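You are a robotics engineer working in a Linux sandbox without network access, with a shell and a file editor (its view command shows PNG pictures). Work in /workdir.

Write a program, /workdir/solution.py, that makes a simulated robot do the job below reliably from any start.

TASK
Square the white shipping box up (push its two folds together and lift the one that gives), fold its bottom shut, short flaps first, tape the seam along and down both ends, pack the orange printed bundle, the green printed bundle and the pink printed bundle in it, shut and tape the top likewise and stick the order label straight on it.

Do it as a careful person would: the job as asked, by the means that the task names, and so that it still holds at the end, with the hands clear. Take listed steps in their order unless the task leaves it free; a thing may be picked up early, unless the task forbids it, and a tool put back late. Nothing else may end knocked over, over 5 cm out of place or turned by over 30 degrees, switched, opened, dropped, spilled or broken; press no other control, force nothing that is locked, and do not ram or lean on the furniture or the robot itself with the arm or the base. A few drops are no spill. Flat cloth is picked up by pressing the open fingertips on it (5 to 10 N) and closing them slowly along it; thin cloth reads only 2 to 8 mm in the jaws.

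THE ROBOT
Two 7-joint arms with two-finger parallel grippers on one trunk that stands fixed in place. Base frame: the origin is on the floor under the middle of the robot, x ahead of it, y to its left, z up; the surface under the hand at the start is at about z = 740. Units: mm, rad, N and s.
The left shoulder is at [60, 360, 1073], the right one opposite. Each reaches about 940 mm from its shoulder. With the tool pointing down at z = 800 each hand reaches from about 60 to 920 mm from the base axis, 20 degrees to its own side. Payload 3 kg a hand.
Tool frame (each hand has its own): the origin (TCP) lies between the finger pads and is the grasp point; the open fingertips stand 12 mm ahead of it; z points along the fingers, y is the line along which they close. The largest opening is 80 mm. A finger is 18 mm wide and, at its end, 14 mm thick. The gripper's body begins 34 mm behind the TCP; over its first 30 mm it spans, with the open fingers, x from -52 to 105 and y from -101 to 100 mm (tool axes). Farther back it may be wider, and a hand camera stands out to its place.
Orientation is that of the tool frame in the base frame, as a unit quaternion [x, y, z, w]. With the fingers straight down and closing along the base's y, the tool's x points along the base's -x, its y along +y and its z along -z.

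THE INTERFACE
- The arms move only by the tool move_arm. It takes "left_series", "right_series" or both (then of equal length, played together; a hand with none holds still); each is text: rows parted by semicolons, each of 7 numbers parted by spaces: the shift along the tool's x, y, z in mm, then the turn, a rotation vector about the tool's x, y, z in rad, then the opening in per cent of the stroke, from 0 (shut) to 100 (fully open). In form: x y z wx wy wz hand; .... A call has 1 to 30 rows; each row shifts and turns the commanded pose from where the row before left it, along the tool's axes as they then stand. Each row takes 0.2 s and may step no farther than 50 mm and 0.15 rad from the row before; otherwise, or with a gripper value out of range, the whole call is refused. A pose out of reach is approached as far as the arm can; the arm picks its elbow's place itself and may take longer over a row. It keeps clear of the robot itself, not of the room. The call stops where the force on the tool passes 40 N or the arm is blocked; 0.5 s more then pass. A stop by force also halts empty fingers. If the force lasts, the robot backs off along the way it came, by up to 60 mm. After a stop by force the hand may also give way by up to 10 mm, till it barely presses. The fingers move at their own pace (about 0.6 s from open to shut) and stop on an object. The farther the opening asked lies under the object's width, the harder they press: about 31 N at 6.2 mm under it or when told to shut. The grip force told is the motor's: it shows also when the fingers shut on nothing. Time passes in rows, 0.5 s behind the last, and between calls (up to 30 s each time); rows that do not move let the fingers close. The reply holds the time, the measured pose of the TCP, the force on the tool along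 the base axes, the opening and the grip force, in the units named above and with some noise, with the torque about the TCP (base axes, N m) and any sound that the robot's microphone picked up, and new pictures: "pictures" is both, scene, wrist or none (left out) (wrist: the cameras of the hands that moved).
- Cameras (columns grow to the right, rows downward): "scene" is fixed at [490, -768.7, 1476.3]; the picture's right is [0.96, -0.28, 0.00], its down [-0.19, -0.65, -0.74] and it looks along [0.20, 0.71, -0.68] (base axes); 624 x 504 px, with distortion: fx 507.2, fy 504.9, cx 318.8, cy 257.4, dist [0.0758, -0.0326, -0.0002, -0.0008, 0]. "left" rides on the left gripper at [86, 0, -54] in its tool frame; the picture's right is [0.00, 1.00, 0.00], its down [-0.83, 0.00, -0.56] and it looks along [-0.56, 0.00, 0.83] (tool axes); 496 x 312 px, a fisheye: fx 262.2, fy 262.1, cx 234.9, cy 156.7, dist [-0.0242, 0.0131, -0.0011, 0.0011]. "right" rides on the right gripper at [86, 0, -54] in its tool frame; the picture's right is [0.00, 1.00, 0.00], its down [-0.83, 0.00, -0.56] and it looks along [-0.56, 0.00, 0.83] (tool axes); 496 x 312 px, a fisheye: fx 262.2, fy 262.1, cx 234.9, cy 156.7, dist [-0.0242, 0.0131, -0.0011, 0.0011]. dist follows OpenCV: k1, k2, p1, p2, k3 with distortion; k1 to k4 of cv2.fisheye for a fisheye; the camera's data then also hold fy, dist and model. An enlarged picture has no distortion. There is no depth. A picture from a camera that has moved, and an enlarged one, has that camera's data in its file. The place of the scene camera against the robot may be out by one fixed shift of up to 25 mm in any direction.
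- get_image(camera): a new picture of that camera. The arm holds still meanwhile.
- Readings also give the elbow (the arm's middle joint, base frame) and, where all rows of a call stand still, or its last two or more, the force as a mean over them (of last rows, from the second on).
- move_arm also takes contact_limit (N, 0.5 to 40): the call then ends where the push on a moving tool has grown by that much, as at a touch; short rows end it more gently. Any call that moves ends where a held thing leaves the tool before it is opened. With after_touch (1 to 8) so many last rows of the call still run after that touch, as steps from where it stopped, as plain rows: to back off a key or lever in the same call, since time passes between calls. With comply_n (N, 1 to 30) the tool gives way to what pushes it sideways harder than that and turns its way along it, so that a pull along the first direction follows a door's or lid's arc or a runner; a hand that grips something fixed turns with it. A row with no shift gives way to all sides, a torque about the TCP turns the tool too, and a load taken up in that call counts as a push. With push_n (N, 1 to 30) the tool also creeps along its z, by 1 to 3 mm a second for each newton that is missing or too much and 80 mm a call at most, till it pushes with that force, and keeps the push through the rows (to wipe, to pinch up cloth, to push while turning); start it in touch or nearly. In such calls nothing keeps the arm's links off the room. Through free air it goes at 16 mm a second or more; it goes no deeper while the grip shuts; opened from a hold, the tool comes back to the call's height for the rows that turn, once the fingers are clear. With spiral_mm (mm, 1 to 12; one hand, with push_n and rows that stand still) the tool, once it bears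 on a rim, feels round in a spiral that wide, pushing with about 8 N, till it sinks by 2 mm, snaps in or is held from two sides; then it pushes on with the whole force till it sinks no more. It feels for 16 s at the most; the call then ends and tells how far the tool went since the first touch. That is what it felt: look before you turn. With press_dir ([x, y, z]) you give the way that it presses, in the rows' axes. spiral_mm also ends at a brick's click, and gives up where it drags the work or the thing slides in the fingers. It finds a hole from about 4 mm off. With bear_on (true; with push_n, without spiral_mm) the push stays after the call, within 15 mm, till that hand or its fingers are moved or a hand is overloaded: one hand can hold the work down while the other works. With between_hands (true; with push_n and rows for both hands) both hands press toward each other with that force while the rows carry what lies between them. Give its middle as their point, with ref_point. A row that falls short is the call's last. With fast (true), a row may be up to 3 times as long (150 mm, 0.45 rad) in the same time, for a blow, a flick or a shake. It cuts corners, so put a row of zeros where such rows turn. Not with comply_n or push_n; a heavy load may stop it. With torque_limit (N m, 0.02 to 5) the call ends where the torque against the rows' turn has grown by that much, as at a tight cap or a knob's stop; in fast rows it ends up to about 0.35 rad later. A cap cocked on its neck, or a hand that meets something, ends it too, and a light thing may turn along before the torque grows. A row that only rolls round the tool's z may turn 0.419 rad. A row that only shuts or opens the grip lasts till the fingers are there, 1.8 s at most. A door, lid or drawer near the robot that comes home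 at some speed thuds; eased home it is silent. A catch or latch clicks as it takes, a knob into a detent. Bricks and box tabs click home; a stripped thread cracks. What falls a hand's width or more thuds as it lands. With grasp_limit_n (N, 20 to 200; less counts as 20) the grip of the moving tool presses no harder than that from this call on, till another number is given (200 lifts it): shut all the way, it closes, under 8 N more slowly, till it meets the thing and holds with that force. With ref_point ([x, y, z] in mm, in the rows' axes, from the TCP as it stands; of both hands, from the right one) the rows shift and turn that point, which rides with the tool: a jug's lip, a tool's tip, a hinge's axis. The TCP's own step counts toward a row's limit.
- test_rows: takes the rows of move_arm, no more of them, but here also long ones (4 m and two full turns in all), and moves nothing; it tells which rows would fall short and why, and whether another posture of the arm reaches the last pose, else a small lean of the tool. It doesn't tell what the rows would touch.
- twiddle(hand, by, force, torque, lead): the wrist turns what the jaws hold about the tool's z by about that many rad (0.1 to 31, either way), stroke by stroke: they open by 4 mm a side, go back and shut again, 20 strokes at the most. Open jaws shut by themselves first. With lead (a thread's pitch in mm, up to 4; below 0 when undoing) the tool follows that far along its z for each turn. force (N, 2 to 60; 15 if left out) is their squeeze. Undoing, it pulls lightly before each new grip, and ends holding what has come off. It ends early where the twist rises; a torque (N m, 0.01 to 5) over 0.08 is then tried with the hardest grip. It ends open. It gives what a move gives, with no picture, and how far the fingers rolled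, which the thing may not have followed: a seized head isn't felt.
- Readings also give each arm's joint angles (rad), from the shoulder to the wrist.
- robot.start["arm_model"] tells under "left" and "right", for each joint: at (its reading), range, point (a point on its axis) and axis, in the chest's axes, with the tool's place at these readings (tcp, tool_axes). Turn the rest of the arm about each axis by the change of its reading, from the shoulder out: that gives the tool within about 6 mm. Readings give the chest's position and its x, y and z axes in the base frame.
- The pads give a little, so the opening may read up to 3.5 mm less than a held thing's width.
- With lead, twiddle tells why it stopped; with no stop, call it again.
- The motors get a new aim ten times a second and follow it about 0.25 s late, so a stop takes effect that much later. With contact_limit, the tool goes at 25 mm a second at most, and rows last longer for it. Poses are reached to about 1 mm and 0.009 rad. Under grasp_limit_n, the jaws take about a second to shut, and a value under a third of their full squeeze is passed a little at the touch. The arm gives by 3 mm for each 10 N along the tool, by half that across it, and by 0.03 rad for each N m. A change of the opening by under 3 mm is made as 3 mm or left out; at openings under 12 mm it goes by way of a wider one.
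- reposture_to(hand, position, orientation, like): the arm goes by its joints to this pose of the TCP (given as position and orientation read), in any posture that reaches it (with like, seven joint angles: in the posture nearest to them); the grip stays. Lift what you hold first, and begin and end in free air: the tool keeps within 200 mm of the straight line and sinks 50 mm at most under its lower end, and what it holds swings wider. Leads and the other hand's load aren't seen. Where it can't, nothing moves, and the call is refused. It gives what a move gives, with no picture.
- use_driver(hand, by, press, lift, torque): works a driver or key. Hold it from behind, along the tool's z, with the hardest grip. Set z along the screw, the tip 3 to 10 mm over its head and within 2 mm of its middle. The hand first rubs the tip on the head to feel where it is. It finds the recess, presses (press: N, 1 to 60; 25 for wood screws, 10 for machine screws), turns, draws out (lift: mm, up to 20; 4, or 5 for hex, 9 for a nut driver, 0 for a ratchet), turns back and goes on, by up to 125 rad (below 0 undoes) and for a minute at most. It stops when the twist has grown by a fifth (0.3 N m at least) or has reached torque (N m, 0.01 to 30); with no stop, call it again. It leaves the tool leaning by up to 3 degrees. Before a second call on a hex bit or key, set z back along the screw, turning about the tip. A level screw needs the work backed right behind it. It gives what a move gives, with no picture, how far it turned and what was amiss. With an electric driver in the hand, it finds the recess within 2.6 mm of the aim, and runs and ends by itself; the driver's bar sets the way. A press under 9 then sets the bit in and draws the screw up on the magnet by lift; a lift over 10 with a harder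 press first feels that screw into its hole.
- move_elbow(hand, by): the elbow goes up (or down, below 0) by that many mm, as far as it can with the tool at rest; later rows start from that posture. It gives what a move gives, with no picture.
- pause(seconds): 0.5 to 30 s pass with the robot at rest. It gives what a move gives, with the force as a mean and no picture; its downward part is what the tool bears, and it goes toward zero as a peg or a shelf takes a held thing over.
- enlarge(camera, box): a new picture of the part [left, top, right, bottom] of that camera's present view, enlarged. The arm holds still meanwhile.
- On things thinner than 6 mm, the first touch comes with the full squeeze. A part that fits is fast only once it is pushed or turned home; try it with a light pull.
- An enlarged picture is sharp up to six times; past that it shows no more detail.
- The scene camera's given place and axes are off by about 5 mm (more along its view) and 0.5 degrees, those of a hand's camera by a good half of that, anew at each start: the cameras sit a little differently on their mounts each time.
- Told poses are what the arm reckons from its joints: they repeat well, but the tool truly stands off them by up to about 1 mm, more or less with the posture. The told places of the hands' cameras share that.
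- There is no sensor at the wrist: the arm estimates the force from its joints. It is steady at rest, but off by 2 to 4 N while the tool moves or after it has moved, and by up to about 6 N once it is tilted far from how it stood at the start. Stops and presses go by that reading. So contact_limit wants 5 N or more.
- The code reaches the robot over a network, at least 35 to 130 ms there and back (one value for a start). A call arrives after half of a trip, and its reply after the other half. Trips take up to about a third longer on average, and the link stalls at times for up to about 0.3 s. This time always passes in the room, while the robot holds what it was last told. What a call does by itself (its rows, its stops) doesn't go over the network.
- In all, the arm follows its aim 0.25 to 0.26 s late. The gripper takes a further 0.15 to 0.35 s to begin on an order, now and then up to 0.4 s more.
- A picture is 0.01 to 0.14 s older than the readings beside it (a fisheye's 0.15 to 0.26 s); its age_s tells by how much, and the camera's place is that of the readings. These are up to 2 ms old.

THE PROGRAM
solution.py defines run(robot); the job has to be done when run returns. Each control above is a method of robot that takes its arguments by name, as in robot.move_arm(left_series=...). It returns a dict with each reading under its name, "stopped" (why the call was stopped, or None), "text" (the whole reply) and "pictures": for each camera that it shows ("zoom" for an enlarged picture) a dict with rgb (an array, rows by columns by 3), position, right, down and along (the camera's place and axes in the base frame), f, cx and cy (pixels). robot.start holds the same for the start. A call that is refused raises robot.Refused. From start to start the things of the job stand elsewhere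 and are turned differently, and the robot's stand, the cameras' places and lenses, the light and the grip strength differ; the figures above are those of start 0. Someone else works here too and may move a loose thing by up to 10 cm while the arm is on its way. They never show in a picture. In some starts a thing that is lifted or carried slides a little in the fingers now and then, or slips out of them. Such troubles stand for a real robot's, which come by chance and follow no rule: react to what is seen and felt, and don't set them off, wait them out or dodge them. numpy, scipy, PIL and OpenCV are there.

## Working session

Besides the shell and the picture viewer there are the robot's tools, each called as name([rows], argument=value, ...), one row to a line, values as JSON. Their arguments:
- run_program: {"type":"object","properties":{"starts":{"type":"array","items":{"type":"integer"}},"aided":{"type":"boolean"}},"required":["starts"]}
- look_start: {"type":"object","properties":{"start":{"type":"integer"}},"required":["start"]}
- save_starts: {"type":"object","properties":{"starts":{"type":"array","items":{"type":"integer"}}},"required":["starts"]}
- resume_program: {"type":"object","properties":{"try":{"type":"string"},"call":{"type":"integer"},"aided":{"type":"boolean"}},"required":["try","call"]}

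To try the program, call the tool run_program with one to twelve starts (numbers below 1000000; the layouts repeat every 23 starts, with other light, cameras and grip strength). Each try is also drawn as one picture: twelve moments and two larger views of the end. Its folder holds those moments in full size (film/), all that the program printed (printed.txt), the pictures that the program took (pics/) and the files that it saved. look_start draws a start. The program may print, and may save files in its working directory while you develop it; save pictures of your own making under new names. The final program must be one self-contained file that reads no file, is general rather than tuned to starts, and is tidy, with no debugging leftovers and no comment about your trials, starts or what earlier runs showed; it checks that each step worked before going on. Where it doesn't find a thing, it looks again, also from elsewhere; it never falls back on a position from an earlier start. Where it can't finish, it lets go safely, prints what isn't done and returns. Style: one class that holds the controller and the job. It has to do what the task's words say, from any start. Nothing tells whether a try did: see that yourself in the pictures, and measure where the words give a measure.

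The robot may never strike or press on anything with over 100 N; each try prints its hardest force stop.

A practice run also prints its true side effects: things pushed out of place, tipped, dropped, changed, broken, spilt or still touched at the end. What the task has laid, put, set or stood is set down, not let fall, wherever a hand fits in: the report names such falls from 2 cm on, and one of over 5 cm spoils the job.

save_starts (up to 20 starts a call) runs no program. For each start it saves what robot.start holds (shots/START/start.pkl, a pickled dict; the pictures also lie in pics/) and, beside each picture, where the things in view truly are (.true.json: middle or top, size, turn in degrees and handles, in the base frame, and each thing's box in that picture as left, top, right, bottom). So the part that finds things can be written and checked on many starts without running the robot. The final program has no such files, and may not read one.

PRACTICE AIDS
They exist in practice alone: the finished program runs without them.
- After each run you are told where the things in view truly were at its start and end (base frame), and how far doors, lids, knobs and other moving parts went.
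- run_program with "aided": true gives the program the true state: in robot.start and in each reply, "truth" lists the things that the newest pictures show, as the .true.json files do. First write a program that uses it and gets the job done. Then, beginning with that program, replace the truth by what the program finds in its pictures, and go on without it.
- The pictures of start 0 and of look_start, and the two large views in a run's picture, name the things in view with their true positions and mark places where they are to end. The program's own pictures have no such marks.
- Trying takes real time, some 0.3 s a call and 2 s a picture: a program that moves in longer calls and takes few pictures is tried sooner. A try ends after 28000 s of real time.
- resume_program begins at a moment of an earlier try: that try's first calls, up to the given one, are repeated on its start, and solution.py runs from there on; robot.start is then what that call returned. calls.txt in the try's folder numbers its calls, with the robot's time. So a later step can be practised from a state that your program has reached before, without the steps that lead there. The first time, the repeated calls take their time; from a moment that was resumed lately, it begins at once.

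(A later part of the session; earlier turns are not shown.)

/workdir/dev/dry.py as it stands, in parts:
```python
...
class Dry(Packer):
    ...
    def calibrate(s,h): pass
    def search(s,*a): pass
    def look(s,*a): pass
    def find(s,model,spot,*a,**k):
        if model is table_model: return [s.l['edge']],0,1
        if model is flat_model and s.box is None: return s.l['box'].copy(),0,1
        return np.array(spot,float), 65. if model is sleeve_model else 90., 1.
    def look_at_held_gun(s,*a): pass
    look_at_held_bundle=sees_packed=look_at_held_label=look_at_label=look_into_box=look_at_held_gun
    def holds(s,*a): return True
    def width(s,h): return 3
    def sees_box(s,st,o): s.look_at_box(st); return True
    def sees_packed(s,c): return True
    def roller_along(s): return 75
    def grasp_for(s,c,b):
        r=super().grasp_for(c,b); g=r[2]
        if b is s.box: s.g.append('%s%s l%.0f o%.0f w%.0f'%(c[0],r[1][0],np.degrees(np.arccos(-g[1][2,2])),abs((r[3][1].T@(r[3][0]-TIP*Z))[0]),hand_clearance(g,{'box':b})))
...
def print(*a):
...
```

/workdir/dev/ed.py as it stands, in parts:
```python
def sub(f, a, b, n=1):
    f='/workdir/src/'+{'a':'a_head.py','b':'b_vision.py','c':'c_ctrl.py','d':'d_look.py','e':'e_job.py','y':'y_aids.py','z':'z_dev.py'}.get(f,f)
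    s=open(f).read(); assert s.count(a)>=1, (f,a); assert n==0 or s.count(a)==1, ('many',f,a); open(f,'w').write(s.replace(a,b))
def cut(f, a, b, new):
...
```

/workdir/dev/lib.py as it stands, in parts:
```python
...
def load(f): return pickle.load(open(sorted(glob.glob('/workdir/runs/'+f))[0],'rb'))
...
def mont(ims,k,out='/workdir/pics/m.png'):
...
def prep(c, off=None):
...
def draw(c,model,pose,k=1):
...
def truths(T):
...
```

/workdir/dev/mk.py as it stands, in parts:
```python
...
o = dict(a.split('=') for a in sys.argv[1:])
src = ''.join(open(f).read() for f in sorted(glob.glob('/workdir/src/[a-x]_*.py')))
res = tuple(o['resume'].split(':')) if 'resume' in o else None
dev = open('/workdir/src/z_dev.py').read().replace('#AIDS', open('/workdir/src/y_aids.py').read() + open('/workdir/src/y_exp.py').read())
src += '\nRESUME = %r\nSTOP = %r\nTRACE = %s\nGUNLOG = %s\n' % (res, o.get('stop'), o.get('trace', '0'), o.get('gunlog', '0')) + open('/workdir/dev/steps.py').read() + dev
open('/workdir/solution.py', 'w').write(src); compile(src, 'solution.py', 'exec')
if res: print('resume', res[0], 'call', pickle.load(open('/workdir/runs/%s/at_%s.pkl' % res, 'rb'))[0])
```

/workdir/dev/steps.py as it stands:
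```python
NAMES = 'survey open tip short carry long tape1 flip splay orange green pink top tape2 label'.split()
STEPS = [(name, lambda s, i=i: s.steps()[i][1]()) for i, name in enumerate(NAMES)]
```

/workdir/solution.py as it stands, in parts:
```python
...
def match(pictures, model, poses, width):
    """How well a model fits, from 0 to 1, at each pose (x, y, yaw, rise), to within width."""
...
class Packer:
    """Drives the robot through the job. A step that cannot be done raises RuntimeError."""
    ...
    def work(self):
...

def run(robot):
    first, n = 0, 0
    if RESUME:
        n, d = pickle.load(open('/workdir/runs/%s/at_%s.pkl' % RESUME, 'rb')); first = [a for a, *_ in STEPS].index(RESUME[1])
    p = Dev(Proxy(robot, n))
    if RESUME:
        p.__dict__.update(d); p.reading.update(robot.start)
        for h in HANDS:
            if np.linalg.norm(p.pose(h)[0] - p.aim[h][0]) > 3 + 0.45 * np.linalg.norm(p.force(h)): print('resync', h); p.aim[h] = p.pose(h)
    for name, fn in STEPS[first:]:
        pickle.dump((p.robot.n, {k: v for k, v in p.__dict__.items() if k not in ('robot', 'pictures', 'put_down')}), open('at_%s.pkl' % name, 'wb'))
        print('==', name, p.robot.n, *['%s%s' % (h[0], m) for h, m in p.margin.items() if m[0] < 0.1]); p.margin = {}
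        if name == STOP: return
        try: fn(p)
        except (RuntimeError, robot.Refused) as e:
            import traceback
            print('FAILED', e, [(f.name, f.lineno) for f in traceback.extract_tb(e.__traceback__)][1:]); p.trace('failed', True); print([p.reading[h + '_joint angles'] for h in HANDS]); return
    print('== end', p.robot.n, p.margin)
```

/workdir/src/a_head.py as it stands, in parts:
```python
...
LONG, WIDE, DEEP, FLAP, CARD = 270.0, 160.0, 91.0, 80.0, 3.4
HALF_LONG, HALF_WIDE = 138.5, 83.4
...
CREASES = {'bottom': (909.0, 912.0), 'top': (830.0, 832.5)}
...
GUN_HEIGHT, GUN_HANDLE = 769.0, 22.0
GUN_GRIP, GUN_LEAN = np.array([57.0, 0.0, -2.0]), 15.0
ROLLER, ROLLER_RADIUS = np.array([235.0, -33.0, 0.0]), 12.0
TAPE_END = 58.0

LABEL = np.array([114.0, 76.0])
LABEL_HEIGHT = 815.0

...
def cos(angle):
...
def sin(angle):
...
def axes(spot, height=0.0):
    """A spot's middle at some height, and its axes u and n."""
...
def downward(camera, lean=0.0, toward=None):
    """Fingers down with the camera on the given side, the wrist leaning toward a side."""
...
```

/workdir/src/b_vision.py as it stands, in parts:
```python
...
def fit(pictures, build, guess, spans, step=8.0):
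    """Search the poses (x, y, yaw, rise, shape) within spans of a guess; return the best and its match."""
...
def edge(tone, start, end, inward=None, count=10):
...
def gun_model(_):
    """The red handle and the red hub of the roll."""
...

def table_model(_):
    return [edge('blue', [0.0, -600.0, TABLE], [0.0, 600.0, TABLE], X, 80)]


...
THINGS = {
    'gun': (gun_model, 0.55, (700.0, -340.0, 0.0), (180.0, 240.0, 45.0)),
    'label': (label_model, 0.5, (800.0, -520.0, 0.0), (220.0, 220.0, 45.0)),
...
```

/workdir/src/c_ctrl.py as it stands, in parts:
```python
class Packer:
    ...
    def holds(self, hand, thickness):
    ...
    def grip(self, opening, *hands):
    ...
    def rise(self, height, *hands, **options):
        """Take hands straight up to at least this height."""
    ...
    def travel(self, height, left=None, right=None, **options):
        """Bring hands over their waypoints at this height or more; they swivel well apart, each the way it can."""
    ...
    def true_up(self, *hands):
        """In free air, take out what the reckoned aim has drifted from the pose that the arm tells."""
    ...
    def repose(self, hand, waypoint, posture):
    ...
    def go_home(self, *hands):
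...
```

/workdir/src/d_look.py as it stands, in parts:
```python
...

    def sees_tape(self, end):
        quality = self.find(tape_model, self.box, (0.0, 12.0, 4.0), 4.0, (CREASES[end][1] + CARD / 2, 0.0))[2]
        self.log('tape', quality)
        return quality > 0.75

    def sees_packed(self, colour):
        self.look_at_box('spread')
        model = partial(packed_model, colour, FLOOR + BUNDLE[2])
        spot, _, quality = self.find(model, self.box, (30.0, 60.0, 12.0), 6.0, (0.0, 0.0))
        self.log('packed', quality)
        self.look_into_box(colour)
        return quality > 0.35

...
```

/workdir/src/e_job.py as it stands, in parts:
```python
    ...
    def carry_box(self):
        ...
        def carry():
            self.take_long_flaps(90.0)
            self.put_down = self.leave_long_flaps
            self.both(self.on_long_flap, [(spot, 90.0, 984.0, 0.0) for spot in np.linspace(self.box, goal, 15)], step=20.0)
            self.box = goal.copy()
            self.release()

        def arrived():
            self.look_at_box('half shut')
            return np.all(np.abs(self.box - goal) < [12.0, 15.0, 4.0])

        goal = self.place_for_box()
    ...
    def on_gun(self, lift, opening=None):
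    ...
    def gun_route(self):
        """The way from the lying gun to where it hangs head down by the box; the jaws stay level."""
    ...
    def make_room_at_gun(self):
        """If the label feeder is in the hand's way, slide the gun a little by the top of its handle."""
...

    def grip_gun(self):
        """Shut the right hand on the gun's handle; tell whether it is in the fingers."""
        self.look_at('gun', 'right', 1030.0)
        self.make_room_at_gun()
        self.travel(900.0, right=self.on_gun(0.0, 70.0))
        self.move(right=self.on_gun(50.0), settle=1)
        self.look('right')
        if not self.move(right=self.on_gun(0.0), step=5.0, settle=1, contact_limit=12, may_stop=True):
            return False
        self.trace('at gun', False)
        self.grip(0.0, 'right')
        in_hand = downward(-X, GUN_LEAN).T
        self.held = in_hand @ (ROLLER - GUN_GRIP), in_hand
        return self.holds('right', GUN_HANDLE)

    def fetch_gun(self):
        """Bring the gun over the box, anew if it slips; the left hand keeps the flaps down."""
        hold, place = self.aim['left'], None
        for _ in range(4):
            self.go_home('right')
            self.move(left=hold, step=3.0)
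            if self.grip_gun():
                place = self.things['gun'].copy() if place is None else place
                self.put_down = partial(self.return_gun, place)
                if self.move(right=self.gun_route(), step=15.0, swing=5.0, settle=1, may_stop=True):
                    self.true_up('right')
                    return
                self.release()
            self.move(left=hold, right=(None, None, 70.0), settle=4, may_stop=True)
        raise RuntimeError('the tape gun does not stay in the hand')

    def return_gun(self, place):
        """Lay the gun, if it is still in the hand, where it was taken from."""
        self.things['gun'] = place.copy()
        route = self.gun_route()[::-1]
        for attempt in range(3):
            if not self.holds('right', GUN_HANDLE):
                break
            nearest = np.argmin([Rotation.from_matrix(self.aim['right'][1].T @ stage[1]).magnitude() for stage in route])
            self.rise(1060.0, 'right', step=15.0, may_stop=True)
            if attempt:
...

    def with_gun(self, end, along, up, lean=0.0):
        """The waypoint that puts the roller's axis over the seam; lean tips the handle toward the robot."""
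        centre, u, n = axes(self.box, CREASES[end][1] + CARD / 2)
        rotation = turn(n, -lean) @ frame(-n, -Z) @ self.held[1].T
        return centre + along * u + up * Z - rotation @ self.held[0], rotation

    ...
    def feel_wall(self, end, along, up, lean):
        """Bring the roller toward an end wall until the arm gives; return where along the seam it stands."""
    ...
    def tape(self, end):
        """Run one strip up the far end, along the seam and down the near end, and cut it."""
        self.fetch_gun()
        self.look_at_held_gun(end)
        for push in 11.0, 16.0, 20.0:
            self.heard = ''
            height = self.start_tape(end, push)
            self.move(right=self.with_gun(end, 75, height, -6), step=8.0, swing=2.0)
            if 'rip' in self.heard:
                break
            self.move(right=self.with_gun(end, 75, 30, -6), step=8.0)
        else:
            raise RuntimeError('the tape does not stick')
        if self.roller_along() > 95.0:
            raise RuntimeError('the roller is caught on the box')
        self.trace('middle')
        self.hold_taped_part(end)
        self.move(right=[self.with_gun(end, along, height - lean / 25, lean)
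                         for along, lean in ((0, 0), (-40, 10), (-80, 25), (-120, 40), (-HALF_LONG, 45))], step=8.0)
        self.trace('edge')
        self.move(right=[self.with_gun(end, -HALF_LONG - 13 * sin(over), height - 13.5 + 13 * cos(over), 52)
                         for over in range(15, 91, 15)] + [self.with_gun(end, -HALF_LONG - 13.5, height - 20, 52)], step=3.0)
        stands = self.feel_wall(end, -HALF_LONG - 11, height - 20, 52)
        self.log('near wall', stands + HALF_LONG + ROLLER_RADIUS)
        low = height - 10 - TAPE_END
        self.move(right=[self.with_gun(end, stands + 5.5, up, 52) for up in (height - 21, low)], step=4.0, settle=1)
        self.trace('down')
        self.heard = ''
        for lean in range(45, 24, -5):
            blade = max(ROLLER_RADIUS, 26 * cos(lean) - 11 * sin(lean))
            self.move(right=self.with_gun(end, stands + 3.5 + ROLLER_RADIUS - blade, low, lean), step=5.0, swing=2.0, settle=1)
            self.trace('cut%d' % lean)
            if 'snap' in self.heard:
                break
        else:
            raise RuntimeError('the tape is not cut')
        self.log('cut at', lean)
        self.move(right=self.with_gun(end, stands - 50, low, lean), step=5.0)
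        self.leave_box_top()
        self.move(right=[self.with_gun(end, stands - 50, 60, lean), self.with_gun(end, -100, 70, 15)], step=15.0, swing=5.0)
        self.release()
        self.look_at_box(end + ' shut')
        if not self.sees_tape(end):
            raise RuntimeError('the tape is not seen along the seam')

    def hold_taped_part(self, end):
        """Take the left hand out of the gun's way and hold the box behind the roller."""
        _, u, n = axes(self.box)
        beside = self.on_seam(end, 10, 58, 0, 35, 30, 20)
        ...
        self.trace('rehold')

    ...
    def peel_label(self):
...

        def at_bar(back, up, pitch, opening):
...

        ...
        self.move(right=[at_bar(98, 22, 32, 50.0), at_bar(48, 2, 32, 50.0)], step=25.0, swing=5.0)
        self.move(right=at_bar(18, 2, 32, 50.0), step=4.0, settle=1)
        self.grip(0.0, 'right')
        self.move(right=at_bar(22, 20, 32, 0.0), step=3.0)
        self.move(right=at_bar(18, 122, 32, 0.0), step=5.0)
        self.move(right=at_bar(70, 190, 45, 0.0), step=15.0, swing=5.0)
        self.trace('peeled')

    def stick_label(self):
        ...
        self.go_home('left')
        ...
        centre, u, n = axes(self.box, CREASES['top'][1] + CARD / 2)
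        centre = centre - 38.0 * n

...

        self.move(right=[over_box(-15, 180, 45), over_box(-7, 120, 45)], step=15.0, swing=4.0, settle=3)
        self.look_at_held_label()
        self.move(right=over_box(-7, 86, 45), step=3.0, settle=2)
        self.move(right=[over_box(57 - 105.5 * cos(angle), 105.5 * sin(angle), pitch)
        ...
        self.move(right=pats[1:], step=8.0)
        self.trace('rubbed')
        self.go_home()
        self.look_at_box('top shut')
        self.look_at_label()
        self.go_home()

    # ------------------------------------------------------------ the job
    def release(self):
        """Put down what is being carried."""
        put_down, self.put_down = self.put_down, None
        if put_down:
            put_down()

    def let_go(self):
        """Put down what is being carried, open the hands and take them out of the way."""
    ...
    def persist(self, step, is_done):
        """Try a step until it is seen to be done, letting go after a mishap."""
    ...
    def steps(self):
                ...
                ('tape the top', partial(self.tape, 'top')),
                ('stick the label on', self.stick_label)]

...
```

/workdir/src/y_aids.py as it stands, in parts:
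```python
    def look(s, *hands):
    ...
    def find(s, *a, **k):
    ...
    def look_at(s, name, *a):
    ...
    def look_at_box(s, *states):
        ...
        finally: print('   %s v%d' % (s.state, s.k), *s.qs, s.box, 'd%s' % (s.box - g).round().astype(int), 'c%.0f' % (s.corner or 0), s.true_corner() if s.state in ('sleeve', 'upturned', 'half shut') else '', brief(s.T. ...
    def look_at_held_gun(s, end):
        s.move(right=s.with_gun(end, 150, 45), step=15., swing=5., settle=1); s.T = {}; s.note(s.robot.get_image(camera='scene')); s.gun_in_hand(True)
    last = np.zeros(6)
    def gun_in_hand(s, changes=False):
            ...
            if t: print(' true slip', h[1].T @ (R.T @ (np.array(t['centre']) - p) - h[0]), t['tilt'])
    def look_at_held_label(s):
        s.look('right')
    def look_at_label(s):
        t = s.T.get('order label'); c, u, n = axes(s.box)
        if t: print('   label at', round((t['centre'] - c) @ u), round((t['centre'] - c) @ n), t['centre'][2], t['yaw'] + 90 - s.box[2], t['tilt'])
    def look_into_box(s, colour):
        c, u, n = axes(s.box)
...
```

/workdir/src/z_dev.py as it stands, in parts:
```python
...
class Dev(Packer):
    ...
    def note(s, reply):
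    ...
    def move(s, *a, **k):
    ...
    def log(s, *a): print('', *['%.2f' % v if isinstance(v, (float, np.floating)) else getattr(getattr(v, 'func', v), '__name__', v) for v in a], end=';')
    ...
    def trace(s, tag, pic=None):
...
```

View /tmp/a.png

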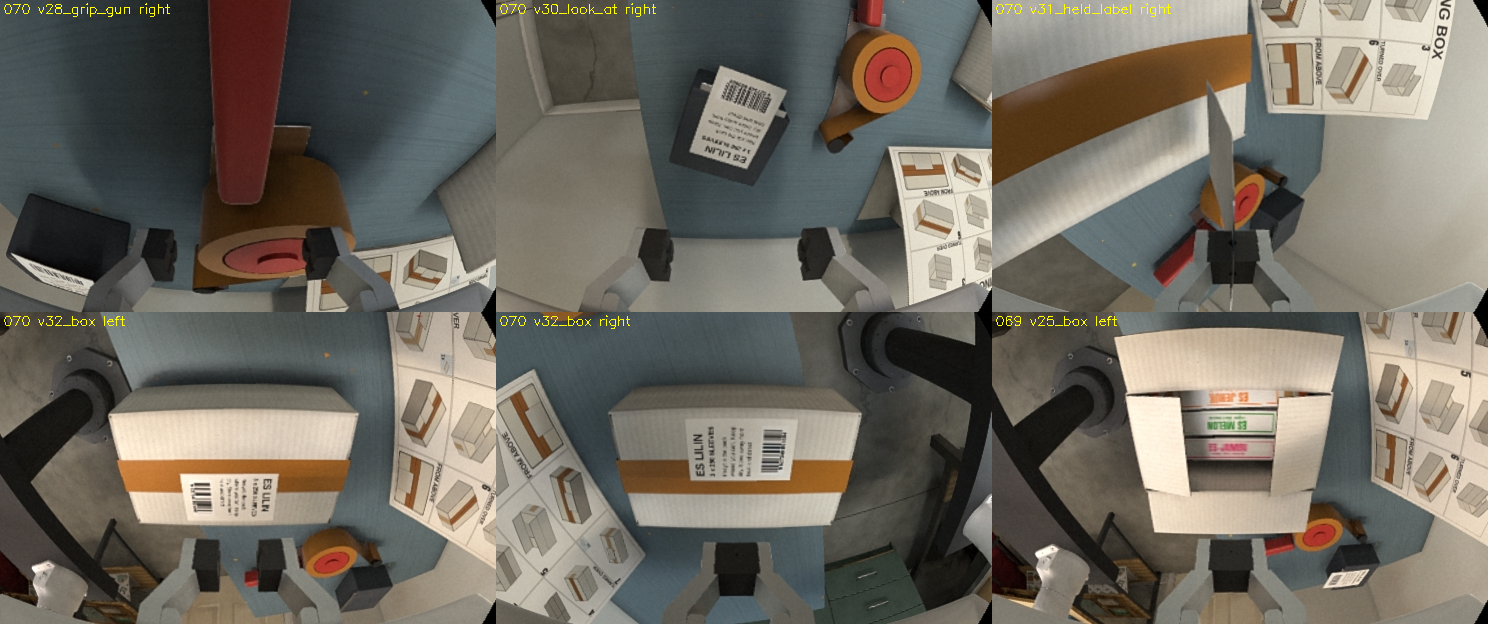

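```bash
cd /workdir/dev; grep -n "peel\|stick_label" ../runs/070_start5/log.txt | cut -c1-20,95-260; cat > /tmp/e1.py <<'EOF'
from ed import *
# near wall
sub('e', """        self.move(right=[self.with_gun(end, -HALF_LONG - 13 * sin(over), height - 13.5 + 13 * cos(over), 52)
                         for over in range(15, 91, 15)] + [self.with_gun(end, -HALF_LONG - 13.5, height - 20, 52)], step=3.0)
        stands = self.feel_wall(end, -HALF_LONG - 11, height - 20, 52)
        self.log('near wall', stands + HALF_LONG + ROLLER_RADIUS)
        low = height - 10 - TAPE_END
        self.move(right=[self.with_gun(end, stands + 5.5, up, 52) for up in (height - 21, low)], step=4.0, settle=1)
        self.trace('down')
        self.heard = ''
        for lean in range(45, 24, -5):
""", """        self.finish_tape(end, height)
        self.persist(partial(self.return_gun, place), partial(self.sees_gun_at, place))
        self.look_at_box(end + ' shut')
        if not self.sees_tape(end):
            raise RuntimeError('the tape is not seen along the seam')

    def finish_tape(self, end, height):
        \"\"\"Roll the tape down the near end with the blade well clear, then tip the blade in until it cuts.\"\"\"
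        over_edge = [(-HALF_LONG - 13 * sin(over), height - 13.5 + 13 * cos(over)) for over in range(15, 91, 15)]
        self.move(right=[self.with_gun(end, *stage, CLEAR_LEAN) for stage in over_edge + [(-HALF_LONG - 13.5, height - 20)]],
                  step=3.0)
        stands = self.feel_wall(end, -HALF_LONG - 11, height - 20, CLEAR_LEAN)
        self.log('near wall', stands + HALF_LONG + ROLLER_RADIUS)
        low = height - 10 - TAPE_END
        self.move(right=[self.with_gun(end, stands + 5.5, up, CLEAR_LEAN) for up in (height - 21, low)], step=4.0, settle=1)
        self.trace('down')
        self.log('EARLY SNAP' * ('snap' in self.heard))
        cuts = self.heard.count('snap')
        for lean in range(45, 24, -5):
""")
sub('e', """            if 'snap' in self.heard:
                break
        else:
            raise RuntimeError('the tape is not cut')
""", """            if self.heard.count('snap') > cuts:
                break
        if 'snap' not in self.heard:
            raise RuntimeError('the tape is not cut')
""")
sub('e', """        self.release()
        self.look_at_box(end + ' shut')
        if not self.sees_tape(end):
            raise RuntimeError('the tape is not seen along the seam')

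    def hold_taped""", """
    def hold_taped""")
sub('e', """        self.fetch_gun()
        self.look_at_held_gun(end)
""", """        place = self.fetch_gun()
        self.log_gun()
""")
sub('a', "TAPE_END = 58.0\n", "TAPE_END, CLEAR_LEAN = 58.0, 57.0\n")
cut('e', "    def grip_gun(self):", "    def with_gun(", '''    def grip_gun(self):
        """Shut the right hand on the gun's handle; tell whether it is in the fingers."""
        self.look_at('gun', 'right', 1030.0)
        self.make_room_at_gun()
        self.travel(900.0, right=self.on_gun(0.0, 70.0))
        if not (self.move(right=self.on_gun(50.0), settle=1, may_stop=True) and self.sees_gun_below()
                and self.move(right=self.on_gun(0.0), step=5.0, settle=1, contact_limit=12, may_stop=True)):
            return False
        self.trace('at gun', False)
        self.grip(0.0, 'right')
        in_hand = downward(-X, GUN_LEAN).T
        self.held = in_hand @ (ROLLER - GUN_GRIP), in_hand
        return self.holds('right', GUN_HANDLE)

    def fetch_gun(self):
        """Bring the gun over the box, anew if it slips, while the left hand keeps the flaps down; return where it lay."""
        hold, place = self.aim['left'], None
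        for _ in range(5):
            self.go_home('right')
            self.move(left=hold, step=3.0)
            if self.grip_gun():
                place = self.things['gun'].copy() if place is None else place
                self.put_down = partial(self.lay_gun, place)
                if self.move(right=self.gun_route(), step=15.0, swing=5.0, settle=1, may_stop=True):
                    self.true_up('right')
                    return place
                self.release()
            self.move(left=hold, right=(None, None, 70.0), settle=4, may_stop=True)
        raise RuntimeError('the tape gun does not stay in the hand')

    def lay_gun(self, place):
        """Lay the gun down at a place, if it is still in the hand."""
        self.things['gun'] = place.copy()
        route = self.gun_route()[::-1]
        for attempt in range(3):
            if not self.holds('right', GUN_HANDLE):
                break
            nearest = np.argmin([Rotation.from_matrix(self.aim['right'][1].T @ stage[1]).magnitude() for stage in route])
            self.rise(1060.0, 'right', step=15.0, may_stop=True)
            if attempt:
                self.repose('right', self.on_gun(340.0), 'home')
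            if self.move(right=route[-2 if attempt else nearest:], step=15.0, swing=5.0, may_stop=True):
                self.move(right=self.on_gun(0.0), step=4.0, settle=1, may_stop=True)
                break
        self.grip(70.0, 'right')
        self.held = self.put_down = None
        self.rise(900.0, 'right', step=25.0)

    def return_gun(self, place):
        """Put the gun back, picking it up first if it has slipped on the way."""
        self.log_gun()
        if self.held is None and not self.grip_gun():
            raise RuntimeError('the tape gun is not in the fingers')
        self.lay_gun(place)

''')
sub('d', """    def sees_tape(self, end):""", '''    def sees_gun_below(self):
        """From just over the handle, see that the gun still lies where it was found."""
        self.look('right')
        spot, _, quality = self.find(gun_model, self.things['gun'], (24.0, 24.0, 8.0), 4.0)
        self.log('below', quality, spot - self.things['gun'])
        return quality > 0.45 and np.all(np.abs(spot - self.things['gun']) < [9.0, 7.0, 4.0])

    def sees_gun_at(self, place):
        self.look_at('gun', 'right', 1030.0)
        self.log('back', self.things['gun'] - place)
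        return np.all(np.abs(self.things['gun'] - place) < [12.0, 12.0, 6.0])

    def sees_label_on_feeder(self):
        self.look('right')
        quality = self.find(label_model, self.things['label'], (12.0, 12.0, 6.0), 6.0)[2]
        self.log('feeder', quality)
        return quality > 0.6

    def sees_label_on_box(self):
        """See that the label lies straight on the top, by the piece of tape that it covers."""
        self.go_home()
        self.look_at_box('top shut')
        centre, _, n = axes(self.box)
        spot, _, quality = self.find(stuck_label_model, (*(centre - LABEL_ASIDE * n)[:2], self.box[2]), (40.0, 16.0, 12.0), 4.0)
        self.log('label', quality, spot - self.box)
        self.log_label()
        return quality > 0.6 and abs(spot[2] - self.box[2]) < 5.0

    def sees_tape(self, end):''')
sub('d', "        self.look_into_box(colour)\n", "        self.log_box(colour)\n")
sub('b', '''def table_model(_):''', '''def stuck_label_model(_):
    """The label's edges where it lies over the tape."""
    half_long, half_wide, height = *LABEL / 2, CREASES['top'][1] + CARD / 2
    return ([edge('orange', [-half_long, half_wide, height], [half_long, half_wide, height], Y, 12)]
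            + [edge('orange', [end * half_long, half_wide - 12.0, height], [end * half_long, half_wide, height], end * X, 4)
               for end in (-1, 1)])


def table_model(_):''')
sub('a', "LABEL_HEIGHT = 815.0", "LABEL_HEIGHT, LABEL_ASIDE = 815.0, 38.0")
sub('e', "centre = centre - 38.0 * n", "centre = centre - LABEL_ASIDE * n")
sub('e', """        self.move(right=at_bar(18, 2, 32, 50.0), step=4.0, settle=1)
""", """        self.move(right=at_bar(18, 2, 32, 50.0), step=4.0, settle=1, contact_limit=12)
""")
sub('e', """        self.move(right=at_bar(70, 190, 45, 0.0), step=15.0, swing=5.0)
        self.trace('peeled')
""", """        self.move(right=at_bar(70, 190, 45, 0.0), step=15.0, swing=5.0, settle=1)
        self.trace('peeled')
        if self.sees_label_on_feeder():
            raise RuntimeError('the label does not come off the feeder')
""")
sub('e', "        self.look_at_held_label()\n", "")
sub('e', """        self.trace('rubbed')
        self.go_home()
        self.look_at_box('top shut')
        self.look_at_label()
        self.go_home()
""", """        self.trace('rubbed')
""")
sub('e', "('stick the label on', self.stick_label)]", "('stick the label on', partial(self.persist, self.stick_label, self.sees_label_on_box)),\n                ('take the hands away', self.go_home)]")
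sub('e', """        if put_down:
            put_down()
""", """        if put_down:
            with suppress(RuntimeError):
                put_down()
""")
sub('b', "'gun': (gun_model, 0.55, (700.0, -340.0, 0.0), (180.0, 240.0, 45.0))", "'gun': (gun_model, 0.55, (700.0, -340.0, 0.0), (200.0, 260.0, 80.0))")
cut('y', "    def look_at_held_gun(s, end):", "    last = np.zeros(6)", """    def log_gun(s):
        if s.held is not None: s.T = {}; s.note(s.robot.get_image(camera='scene')); s.gun_in_hand(True)
""")
sub('y', "    def look_at_held_label(s):\n        s.look('right')\n", "")
sub('y', "def look_at_label(s)", "def log_label(s)")
sub('y', "def look_into_box(s, colour)", "def log_box(s, colour)")
sub('/workdir/dev/steps.py'.replace('/workdir/', '../'), "tape2 label'", "tape2 label home'")
EOF
python3 /tmp/e1.py 2>&1 || (cp /tmp/e1.py . ; python3 e1.py); echo >> ../src/y_aids.py; cat steps.py
```

```text
59:336 t889 peel_lab[ 805 -517 844] f[-0.4 0.6 0.4] w40 j[ 0.2 1. -0.4 1.8 0.1 -0.5 1.9] | 
60:337 t892 peel_lab [ 829 -526 826] f[ 0.8 0.2 -1.3] w40 j[ 0.1 1.1 -0.3 1.6 0.2 -0.5 1.8] | 
62:339 t896 peel_lab [ 826 -525 847] f[0.5 0.8 0.3] w0 j[ 0.1 1. -0.3 1.7 0.2 -0.5 1.8] | 
63:340 t900 peel_lab [ 829 -525 946] f[ 1. 0.6 -1.2] w0 j[ 0.1 0.8 -0.3 1.8 0.2 -0.4 1.7] | 
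64:341 t903 peel_lab [ 787 -510 1042] f[-0.5 1. -0.5] w0 j[ 0.2 0.4 -0.4 1.9 0.2 0. 1.7] | 
65:342 t909 stick_la| [ 672 -87 1013] f[-0.1 1.4 -0.1] w0 j[ 1.7 1. -1.4 2. 0.9 0.4 1.9] | 
66:343 t912 stick_la| [680 -90 953] f[0.1 0.5 1.3] w0 j[ 1.6 1.1 -1.2 2. 1. 0.3 1.9] | 
68:345 t915 stick_la| [680 -90 920] f[0.4 0.8 0.6] w0 j[ 1.6 1.1 -1.1 2. 1. 0.2 1.9] | 
69:346 t920 stick_la| [645 -80 866] f[ 1.4 -0.7 0.8] w0 j[ 1.6 1. -1.1 2. 1. 0.4 1.8] | 
71:348 t925 stick_la| [610 -70 871] f[-0.6 1.2 1.3] w20 j[ 1.5 0.9 -1.1 2. 0.9 0.8 1.8] | 
72:349 t927 stick_la| [600 -66 933] f[-0.2 0. 0. ] w0 j[ 1.5 0.7 -1.2 1.9 0.8 1. 1.9] | 
73:350 t929 stick_la [ 728 -103 858] f[-1.4 -0.5 1.8] w0 j[ 1. 1. -0.9 1.4 0.9 1.1 1.8] | 
74:351 t936 stick_la [647 -80 848] f[-5.7 1. 13.1] w0 j[ 1.3 0.9 -1. 1.8 0.9 1. 1.8] | 
75:352 t937 stick_la| [646 -80 857] f[0.1 0.4 0.6] w0 j[ 1.3 0.9 -1. 1.8 0.9 1. 1.8] | 
Traceback (most recent call last):
  File "/tmp/e1.py", line 1, in <module>
    from ed import *
ModuleNotFoundError: No module named 'ed'
NAMES = 'survey open tip short carry long tape1 flip splay orange green pink top tape2 label home'.split()
STEPS = [(name, lambda s, i=i: s.steps()[i][1]()) for i, name in enumerate(NAMES)]
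```

```bash
cd /workdir/dev; rm -f e1.py; cat > t17.py <<'EOF'
from lib import *
d=load('070_start5/v28*'); P=[prep(c) for c in d['pictures'].values()]
g=d['things']['gun']
for off in ([0,0,0],[15,0,0],[0,15,0],[60,0,0],[-60,0,0],[0,50,0]):
    pose,q=fit(P,gun_model,[*(g+off),0,0],[24,24,8,0,0],4.); print(off,pose[:3]-g,round(q,2))
pose,q=fit(P,gun_model,[*g,0,0],[24,24,8,0,0],4.); a=draw(P[0],gun_model(0),pose)
d=load('070_start5/v32*'); P=[prep(c) for c in d['pictures'].values()]; b=d['box']; c,u,n=axes(b)
pose,q=fit(P,stuck_label_model,[*(c-38*n)[:2],b[2],0,0],[40,16,12,0,0],4.); print(pose,q,truths(d['truth'])['label'])
ims=[a]+[draw(p,stuck_label_model(0),pose) for p in P]
d=load('070_start5/v29*'); P=[prep(c) for c in d['pictures'].values()]
pose,q=fit(P,stuck_label_model,[*(c-38*n)[:2],b[2],0,0],[40,16,12,0,0],4.); print('no label',pose,q)
mont(ims,3)
EOF
python3 t17.py
```

```text
[0, 0, 0] [-1.2   0.8  -0.46] 0.72
[15, 0, 0] [-1.2   0.8  -0.46] 0.72
[0, 15, 0] [-1.2   0.8  -0.46] 0.72
[60, 0, 0] [35.3   2.3  -0.87] 0.49
[-60, 0, 0] [-33.2   -1.3    1.58] 0.31
[0, 50, 0] [ -7.2   39.   -12.44] 0.13
[679.89 -84.8  -15.92   0.     0.  ] 0.8455439567565918 [679. -88. -16.]
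no label [ 652.49 -105.    -16.13    0.      0.  ] 0.5168643474578858
```

View /workdir/pics/m.png

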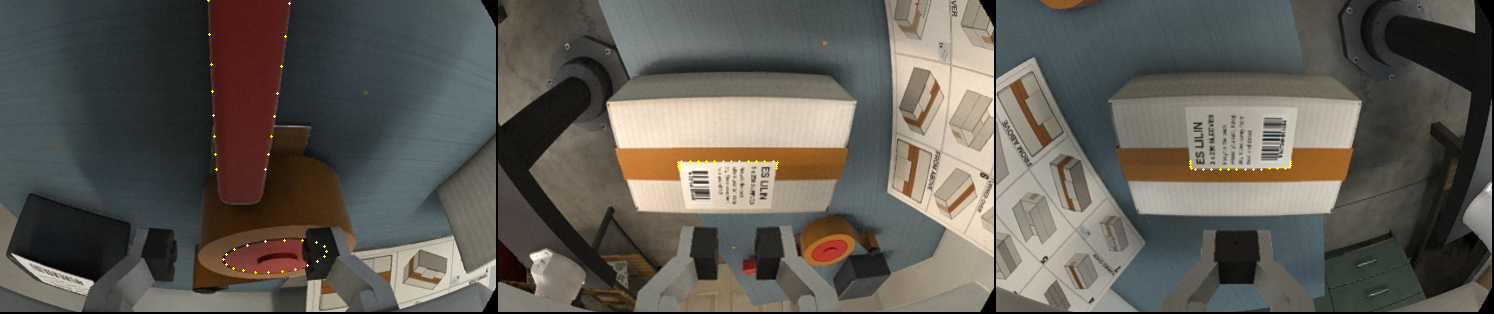

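```bash
cd /workdir/dev; cat > e2.py <<'EOF'
from ed import *
sub('b', "[half_long, half_wide, height], Y, 12)]", "[half_long, half_wide, height], Y, 7)]")
sub('b', "end * X, 4)\n               for end in (-1, 1)])", "end * X, 6)\n               for end in (-1, 1)])")
EOF
python3 e2.py; rm e2.py; python3 t17.py | tail -2
cat > final.py <<'EOF'
import glob, re, sys
src = ''.join(open(f).read().rstrip('\n') + '\n\n' + '\n' * ('c_' in f[-9:-6] and 0) for f in sorted(glob.glob('/workdir/src/[a-x]_*.py')))
lines = [l for l in src.split('\n') if not re.match(r'\s*self\.(trace|log|log_\w+)\(', l)]
src = '\n'.join(lines).rstrip('\n') + '\n\n\ndef run(robot):\n    Packer(robot).work()\n'
src = re.sub(r'\n{3,}(    [#@d])', r'\n\n\1', src)
src = re.sub(r'\n{2,}(class |def |# ------)', r'\n\n\n\1', src)
compile(src, 'solution.py', 'exec'); assert 'self.log' not in src and 'self.trace' not in src
open(sys.argv[1] if len(sys.argv) > 1 else '/workdir/solution.py', 'w').write(src); print(len(src.split('\n')), 'lines')
EOF
python3 final.py /tmp/final.py; python3 -m pyflakes /tmp/final.py 2>&1 | head
cd ..; cat > src/y_exp.py <<'EOF'
    def look_at_ends(s, end):
        c, u, n = axes(s.box, CREASES[end][1])
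        s.go_home()
        s.travel(CREASES[end][1] + 110, left=(c - 190 * u + 10 * n, downward(-u)), settle=1)
        s.look('left'); s.go_home('left')
        s.travel(CREASES[end][1] + 110, right=(c + 215 * u - 30 * n, downward(-n, 22, -u)), settle=1)
        s.look('right'); s.go_home('right')
    def tape(s, end): super().tape(end); s.look_at_ends(end)
EOF
sed -i 's/look_at_held_bundle=sees_packed=look_at_held_label=look_at_label=look_into_box=look_at_held_gun/look_at_held_bundle=log_gun=log_label=log_box=look_at_held_gun\n    def sees_label_on_feeder(s): return False\n    def sees_label_on_box(s): return True\n    def sees_gun_at(s,p): return True/' dev/dry.py; cd dev; python3 dry.py | cut -c1-150; cd ..; python3 dev/mk.py
```

```text
[679.89 -84.8  -15.92   0.     0.  ] 0.8316430543598375 [679. -88. -16.]
no label [ 646.09 -103.2   -15.92    0.      0.  ] 0.31736722745393453
1369 lines
python3.13: No module named pyflakes
0 [655. -70. -15.] ol l10 o45 w60|gl l10 o45 w136|pl l10 o45 w277 [-20.  -1.]
1 [ 655. -110.  -18.] ol l10 o45 w13|gl l10 o45 w68|pl l10 o45 w134 [0. 0.]
2 [655. -70. -15.] ol l10 o45 w61|gl l10 o45 w140|pl l5 o45 w244 [0. 0.]
3 [655.  40.  -7.] or l15 o65 w0|gl l9 o65 w10|pl l10 o45 w159 look_at_box:r10 pick_bundle:r5 [0. 4.]
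4 [655.   0. -10.] ol l10 o45 w92|gl l10 o45 w210|pl l10 o45 w292 look_at_box:r7 [-3.  2.]
5 [687. -70. -16.] ol l10 o45 w50|gl l2 o45 w139|pl l8 o45 w221 look_at_box:r5 look_at:l5 pick_bundle:l5 [0. 0.]
7 [685. -40. -14.] ol l10 o45 w66|gl l10 o45 w182|pl l4 o45 w280 look_at_box:r7 fetch_gun:r3 lay_gun:r3 look_at:r3 peel_label:r3 [0. 0.]
8 [655. -60. -14.] ol l10 o45 w39|gl l10 o45 w259|pl l10 o45 w302 [0. 0.]
10 [655. -20. -11.] ol l10 o45 w93|gl l4 o45 w224|pl l10 o45 w309 look_at_box:r4 [-2. 20.]
11 [655. -60. -14.] ol l10 o45 w67|gl l10 o45 w127|pl l10 o45 w234 [0. 0.]
12 [687. -70. -16.] ol l10 o45 w21|gl l10 o45 w123|pl l7 o45 w272 look_at_box:r5 [0. 0.]
16 [687. -80. -17.] ol l4 o45 w12|gl l8 o45 w75|pl l10 o45 w208 look_at_box:l3 fold_long_bottom:l3 make_room_at_gun:r3 look_at:r6 fetch_gun:r3 lay_gun
17 [685. -70. -16.] ol l7 o45 w30|gl l4 o45 w110|pl l9 o45 w222 look_at_box:r5 [-3. 12.]
18 [687. -50. -15.] ol l10 o45 w92|gl l10 o45 w170|pl l8 o45 w371 look_at_box:r6 [0. 0.]
19 [686. -70. -16.] ol l10 o45 w37|gl l10 o45 w133|pl l4 o45 w267 look_at_box:r5 look_at:l10 pick_bundle:l10 [0. 0.]
```

run_program(starts=[1,2,3,4,7,8,10,11], aided=true)

```text
start 1: the program ran to its end; ended at 1023 s after 383 calls; force stops 0; side effects: none; picture: runs/072_start1/film.png
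truly, at the start (base frame, mm): white shipping box middle [654.0, -73.0, 742.0], turned -96.0 degrees; orange printed bundle middle [696.0, 145.0, 754.0], turned 5.0 degrees; white shipping box inside top [615.0, -69.0, 823.0], turned -96.0 degrees; green printed bundle middle [728.0, 234.0, 754.0], turned -3.0 degrees; pink printed bundle middle [723.0, 315.0, 754.0], turned 6.0 degrees; order label middle [711.0, -589.0, 815.0], turned -100.0 degrees; white shipping box back bottom flap middle [552.0, -223.0, 751.0], turned to 0.0 degrees (shut 90.0, open 0.0); white shipping box back wall middle [638.0, -232.0, 751.0], turned to 178.0 degrees (shut 90.0, open 0.0); white shipping box right bottom flap middle [550.0, -278.0, 745.0], turned to -0.0 degrees (shut 90.0, open 0.0); white shipping box right wall middle [632.0, -287.0, 745.0], turned to 2.0 degrees (shut 90.0, open 0.0); white shipping box back top flap middle [724.0, -241.0, 751.0], turned to 0.0 degrees (shut 90.0, open 0.0); white shipping box front bottom flap middle [569.0, -64.0, 742.0], turned to 0.0 degrees (shut 90.0, open 0.0); white shipping box right top flap middle [714.0, -295.0, 745.0], turned to -0.0 degrees (shut 90.0, open 0.0); white shipping box left bottom flap middle [578.0, -10.0, 748.0], turned to 0.0 degrees (shut 90.0, open 0.0); white shipping box left wall middle [660.0, -18.0, 748.0], turned to 2.0 degrees (shut 90.0, open 0.0); white shipping box front top flap middle [740.0, -82.0, 742.0], turned to 0.0 degrees (shut 90.0, open 0.0)
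truly, at the end (base frame, mm): white shipping box middle [623.0, -180.0, 787.0], turned 161.0 degrees; order label middle [635.0, -136.0, 835.0], turned -109.0 degrees; white shipping box front top flap middle [636.0, -142.0, 833.0], turned to 90.1 degrees (shut 90.0, open 0.0); white shipping box right top flap middle [558.0, -70.0, 829.0], turned to 89.9 degrees (shut 90.0, open 0.0); white shipping box back top flap middle [661.0, -63.0, 833.0], turned to 90.2 degrees (shut 90.0, open 0.0); white shipping box left top flap middle [739.0, -134.0, 829.0], turned to 89.9 degrees (shut 90.0, open 0.0); white shipping box right wall middle [519.0, -58.0, 787.0], turned to 89.1 degrees (shut 90.0, open 0.0); white shipping box front bottom flap middle [636.0, -142.0, 742.0], turned to 90.0 degrees (shut 90.0, open 0.0)
truly, parts that move: white shipping box back bottom flap turns from 90 (shut) to 0 (open) degrees: 0 at the start, -0.3 to 90.4 on the way, 90 at the end; white shipping box back wall turns from 90 (shut) to 0 (open) degrees: 178 at the start, 45 to 178 on the way, 90.9 at the end; white shipping box right bottom flap turns from 90 (shut) to 0 (open) degrees: -0 at the start, -0 to 151.8 on the way, 89.7 at the end; white shipping box right wall turns from 90 (shut) to 0 (open) degrees: 2 at the start, 2 to 135 on the way, 89.1 at the end; white shipping box back top flap turns from 90 (shut) to 0 (open) degrees: 0 at the start, -147.9 to 90.3 on the way, 90.2 at the end; white shipping box front bottom flap turns from 90 (shut) to 0 (open) degrees: 0 at the start, -0.1 to 90.5 on the way, 90 at the end; white shipping box right top flap turns from 90 (shut) to 0 (open) degrees: -0 at the start, -0 to 127.2 on the way, 89.9 at the end; white shipping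 box left bottom flap turns from 90 (shut) to 0 (open) degrees: 0 at the start, 0 to 152.6 on the way, 89.7 at the end
t v4 0.97 [ 646.1 -151.5  -96. ] d[ 0  0 -1] c0  
== open 11
   flat v5 0.80 [ 605.4 -144.5  -89.5] d[1 0 1] c0  
   sleeve v6 0.70 0.38 [ 607.  -138.3  -89.8] d[ 2 -9  0] c77 78.6 
== tip 33
 squeezed 129.00 [ 0.1 23.1  5.1];   upturned v7 0.76 0.34 [627.1 -78.3 -89.4] d[2 0 0] c89 88.4 
== short 52
   half shut v8 0.94 0.50 [626.6 -76.5 -89.4] d[0 2 0] c0 89.1 
== carry 60
   half shut v9 0.90 [ 655.8 -109.5  -18. ] d[1 0 0] c0 89.6 
== long 73
 held flaps 0.61 [ 0.  -1.5  1.2];== tape1 84
   gun v11 1.00 [ 701. -425.   -2.] 
   gun v12 1.00 [ 700. -419.   -2.] 
 below 0.66 [-4.5 -1.5 -0.3]; far wall 1.57 -16; top 10.50; near wall 1.58; ; cut at 40;   gun in hand #134 t381 [ 3  0  1  3 -2  0] g24 [0.1, 0.13, 0.09] [ 0.9  0.5 -3.3] [ 548  -74 1164]
   gun v14 1.00 e[ 0 -1  1] 
 back [2.2 1.  0.7];   bottom shut v15 0.89 [ 657.8 -108.5  -17.7] d[ 0  3 -1] c914  
 tape 0.97;== flip 157
   upright v18 0.91 0.36 [ 657.  -107.2  -17.3] d[-1  1  0] c0  
== splay 176
   spread v19 0.94 0.46 [ 656.3 -106.5  -17.7] d[-1  1  0] c78  
== orange 183
   orange v20 0.98 e[-1 -1  0] 
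 box 0.80 [ 0.  -0.5  0.2]; held 0.77 -1.20 10.00; true slip [-4.2 -0.3 -8.2] 20
   spread v22 0.96 [ 655.8 -100.2  -19.4] d[ 0  6 -2] c78  
 packed 0.92;     [('o', -1, 35, 761.0, 183, 0)]
== green 206
   green v23 0.96 e[-2 -1  0] 
 box 0.72 [-1.2 -0.5  0.3]; held 0.70 2.25 0.40; true slip [2.6 0.2 0.1] 9
   spread v25 0.93 [ 655.8 -100.7  -19.4] d[0 0 0] c78  
 packed 0.72;     [('o', -2, 51, 761.0, 183, 0), ('g', -3, 2, 761.0, 2, 0)]
== pink 229
   pink v26 1.00 e[-2 -1 -1] 
 box 0.66 [-0.2 -0.5  0.3]; held 0.83 3.75 0.25; true slip [ 3.1 -0.   0.8] 12
   spread v28 0.93 [ 653.8 -102.5  -18.7] d[-2 -2  1] c78  
 packed 0.92;     [('o', -1, 52, 761.0, 183, 0), ('g', -2, 5, 761.0, 1, 0), ('p', 0, -41, 761.0, 0, 0)]
== top 251
   spread v29 0.86 [ 653.8 -103.2  -18.9] d[ 0 -1  0] c78  
 held flaps 0.79 [ 1.5 -1.5  0.7];== tape2 279
   gun v31 1.00 [ 703. -418.   -2.] 
 below 0.67 [-2.2 -0.2 -0.8]; far wall 0.33 -16; top 10.50; near wall 7.75; EARLY SNAP; cut at 25;   gun v33 1.00 e[0 0 0] 
 back [5.4 1.4 0. ];   top shut v34 0.97 [ 656.8 -102.8  -18.2] d[1 2 0] c834  
 tape 0.97;== label 352 r(0.09, 'j5', 309)
   label v37 1.00 e[ 1 -1  0] 
 feeder 0.29;   top shut v39 0.97 [ 648.6 -100.3  -19.1] d[-8  2 -1] c834  
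 label 0.81 [-13.7 -33.6   0.2];   label at -1 -38 835.0 0.12398134222783952 0
== home 380 r(0.08, 'j5', 360)
== end 383 {'left': (0.81, 'j4', 383), 'right': (0.81, 'j4', 383)}

start 2: the program ran to its end; ended at 369 s after 121 calls; force stops 0; side effects: order box back bottom is still touched; tape gun is still touched; picture: runs/072_start2/film.png
truly, at the start (base frame, mm): white shipping box middle [724.0, 63.0, 742.0], turned -93.0 degrees; orange printed bundle middle [747.0, 253.0, 754.0], turned -5.0 degrees; white shipping box inside top [685.0, 65.0, 823.0], turned -93.0 degrees; green printed bundle middle [790.0, 336.0, 754.0], turned 5.0 degrees; pink printed bundle middle [821.0, 405.0, 754.0], turned -180.0 degrees; order label middle [797.0, -504.0, 815.0], turned -75.0 degrees; white shipping box right bottom flap middle [632.0, -148.0, 745.0], turned to -0.0 degrees (shut 90.0, open 0.0); white shipping box back bottom flap middle [631.0, -93.0, 751.0], turned to 0.0 degrees (shut 90.0, open 0.0); white shipping box back wall middle [717.0, -97.0, 751.0], turned to 178.0 degrees (shut 90.0, open 0.0); white shipping box back top flap middle [803.0, -101.0, 751.0], turned to 0.0 degrees (shut 90.0, open 0.0); red tape gun middle [751.0, -307.0, 769.0], turned 5.0 degrees; white shipping box front bottom flap middle [638.0, 67.0, 742.0], turned to 0.0 degrees (shut 90.0, open 0.0); white shipping box front top flap middle [810.0, 59.0, 742.0], turned to 0.0 degrees (shut 90.0, open 0.0); white shipping box left bottom flap middle [644.0, 122.0, 748.0], turned to 0.0 degrees (shut 90.0, open 0.0); white shipping box left wall middle [727.0, 118.0, 748.0], turned to 2.0 degrees (shut 90.0, open 0.0); white shipping box left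 top flap middle [809.0, 114.0, 748.0], turned to 0.0 degrees (shut 90.0, open 0.0)
truly, at the end (base frame, mm): white shipping box middle [635.0, -152.0, 866.0], turned -14.0 degrees; orange printed bundle middle [747.0, 253.0, 754.0], turned -5.0 degrees; white shipping box inside top [655.0, -73.0, 906.0], turned -14.0 degrees; green printed bundle middle [790.0, 336.0, 754.0], turned 5.0 degrees; pink printed bundle middle [821.0, 405.0, 754.0], turned -180.0 degrees; order label middle [797.0, -504.0, 815.0], turned -75.0 degrees; white shipping box back bottom flap middle [667.0, -34.0, 912.0], turned to 90.4 degrees (shut 90.0, open 0.0); white shipping box back wall middle [677.0, 6.0, 866.0], turned to 90.8 degrees (shut 90.0, open 0.0); red tape gun middle [485.0, -27.0, 1006.0], turned -12.0 degrees; white shipping box front bottom flap middle [645.0, -113.0, 912.0], turned to 90.4 degrees (shut 90.0, open 0.0); white shipping box right bottom flap middle [750.0, -97.0, 905.0], turned to 94.3 degrees (shut 90.0, open 0.0); white shipping box left bottom flap middle [563.0, -50.0, 906.0], turned to 93.4 degrees (shut 90.0, open 0.0); white shipping box back top flap middle [677.0, 6.0, 780.0], turned to 0.2 degrees (shut 90.0, open 0.0); white shipping box right wall middle [789.0, -107.0, 866.0], turned to 89.2 degrees (shut 90.0, open 0.0); white shipping box left wall middle [524.0, -39.0, 866.0], turned to 89.2 degrees (shut 90.0, open 0.0); white shipping box front top flap middle [635.0, -151.0, 780.0], turned to 1.2 degrees (shut 90.0, open 0.0)
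truly, parts that move: white shipping box right bottom flap turns from 90 (shut) to 0 (open) degrees: -0 at the start, -0 to 154.9 on the way, 94.3 at the end; white shipping box back bottom flap turns from 90 (shut) to 0 (open) degrees: 0 at the start, -0.4 to 90.5 on the way, 90.4 at the end; white shipping box back wall turns from 90 (shut) to 0 (open) degrees: 178 at the start, 45 to 178 on the way, 90.8 at the end; white shipping box back top flap turns from 90 (shut) to 0 (open) degrees: 0 at the start, 0 to 0.7 on the way, 0.2 at the end; white shipping box front bottom flap turns from 90 (shut) to 0 (open) degrees: 0 at the start, -0.4 to 90.5 on the way, 90.4 at the end; white shipping box front top flap turns from 90 (shut) to 0 (open) degrees: 0 at the start, 0 to 1.7 on the way, 1.2 at the end; white shipping box left bottom flap turns from 90 (shut) to 0 (open) degrees: 0 at the start, 0 to 153.2 on the way, 93.4 at the end; white shipping box left wall turns from 90 (shut) to 0 (open) degrees: 2 at the start, 2 to 135 on the way, 89.2 at the end
== survey 0
   search v3 0.96 0.99 0.79 0.72 0.84 e[-4  0  0] e[-4  1  0] e[-2 -1  0] e[-2 -2  0] e[-2 -2  0]
   flat v4 0.94 [719.  -17.1 -92.7] d[ 0  0 -1] c0  
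== open 11
   flat v5 0.84 [604.9 -20.  -89.5] d[1 0 1] c0  
   sleeve v6 0.73 0.34 [605.5 -11.8 -89.5] d[ 1 -7  0] c64 64.0 
== tip 33
 squeezed 129.00 [-1.2 16.9  6.1];   upturned v7 0.61 0.33 [622.4  -9.5 -89.5] d[-1  0  0] c90 89.9 
== short 52
   half shut v8 0.87 0.32 [622.4 -10.2 -89.5] d[ 0 -1  0] c0 89.8 
== carry 60
   half shut v9 0.84 [651.8 -71.2 -14.8] d[-3 -1  0] c0 89.4 
== long 73
 held flaps 0.74 [ 0.  -1.8 -0.1];== tape1 84
   gun v11 1.00 [ 658. -331.    5.] 
 below 0.73 [-0.1  0.  -0.3]; far wall 2.70 -14; top 10.50; near wall -2.65; ;FAILED the tape is not cut [('<lambda>', 1425), ('tape', 1532), ('tape', 1145), ('finish_tape', 1170)]
failed #120 t=369 L[682 -15 929] f[ 2.7 -2.6 10.7] w16 j0.4,0.9,-1.7 R[ 455 -18 1034] f[-5.8 3.7 1.8] w22 j2.2,0.9,0.2 ip, rip, rip, rip, riprip, rip
      BOX[635, -152, 866] y-14 t90 Bw=91 bbf=90 btf=0 fbf=90 lbf=93 lw=89 rbf=94 rtf=0 rw=89
[[0.072, 0.719, 0.454, 1.55, 0.414, 0.867, -1.681], [0.042, -0.18, 0.527, 2.609, 2.243, 0.887, 0.168]]

start 3: the program ran to its end; ended at 658 s after 257 calls; force stops 0; side effects: order box left top is still touched; order box right top is still touched; picture: runs/072_start3/film.png
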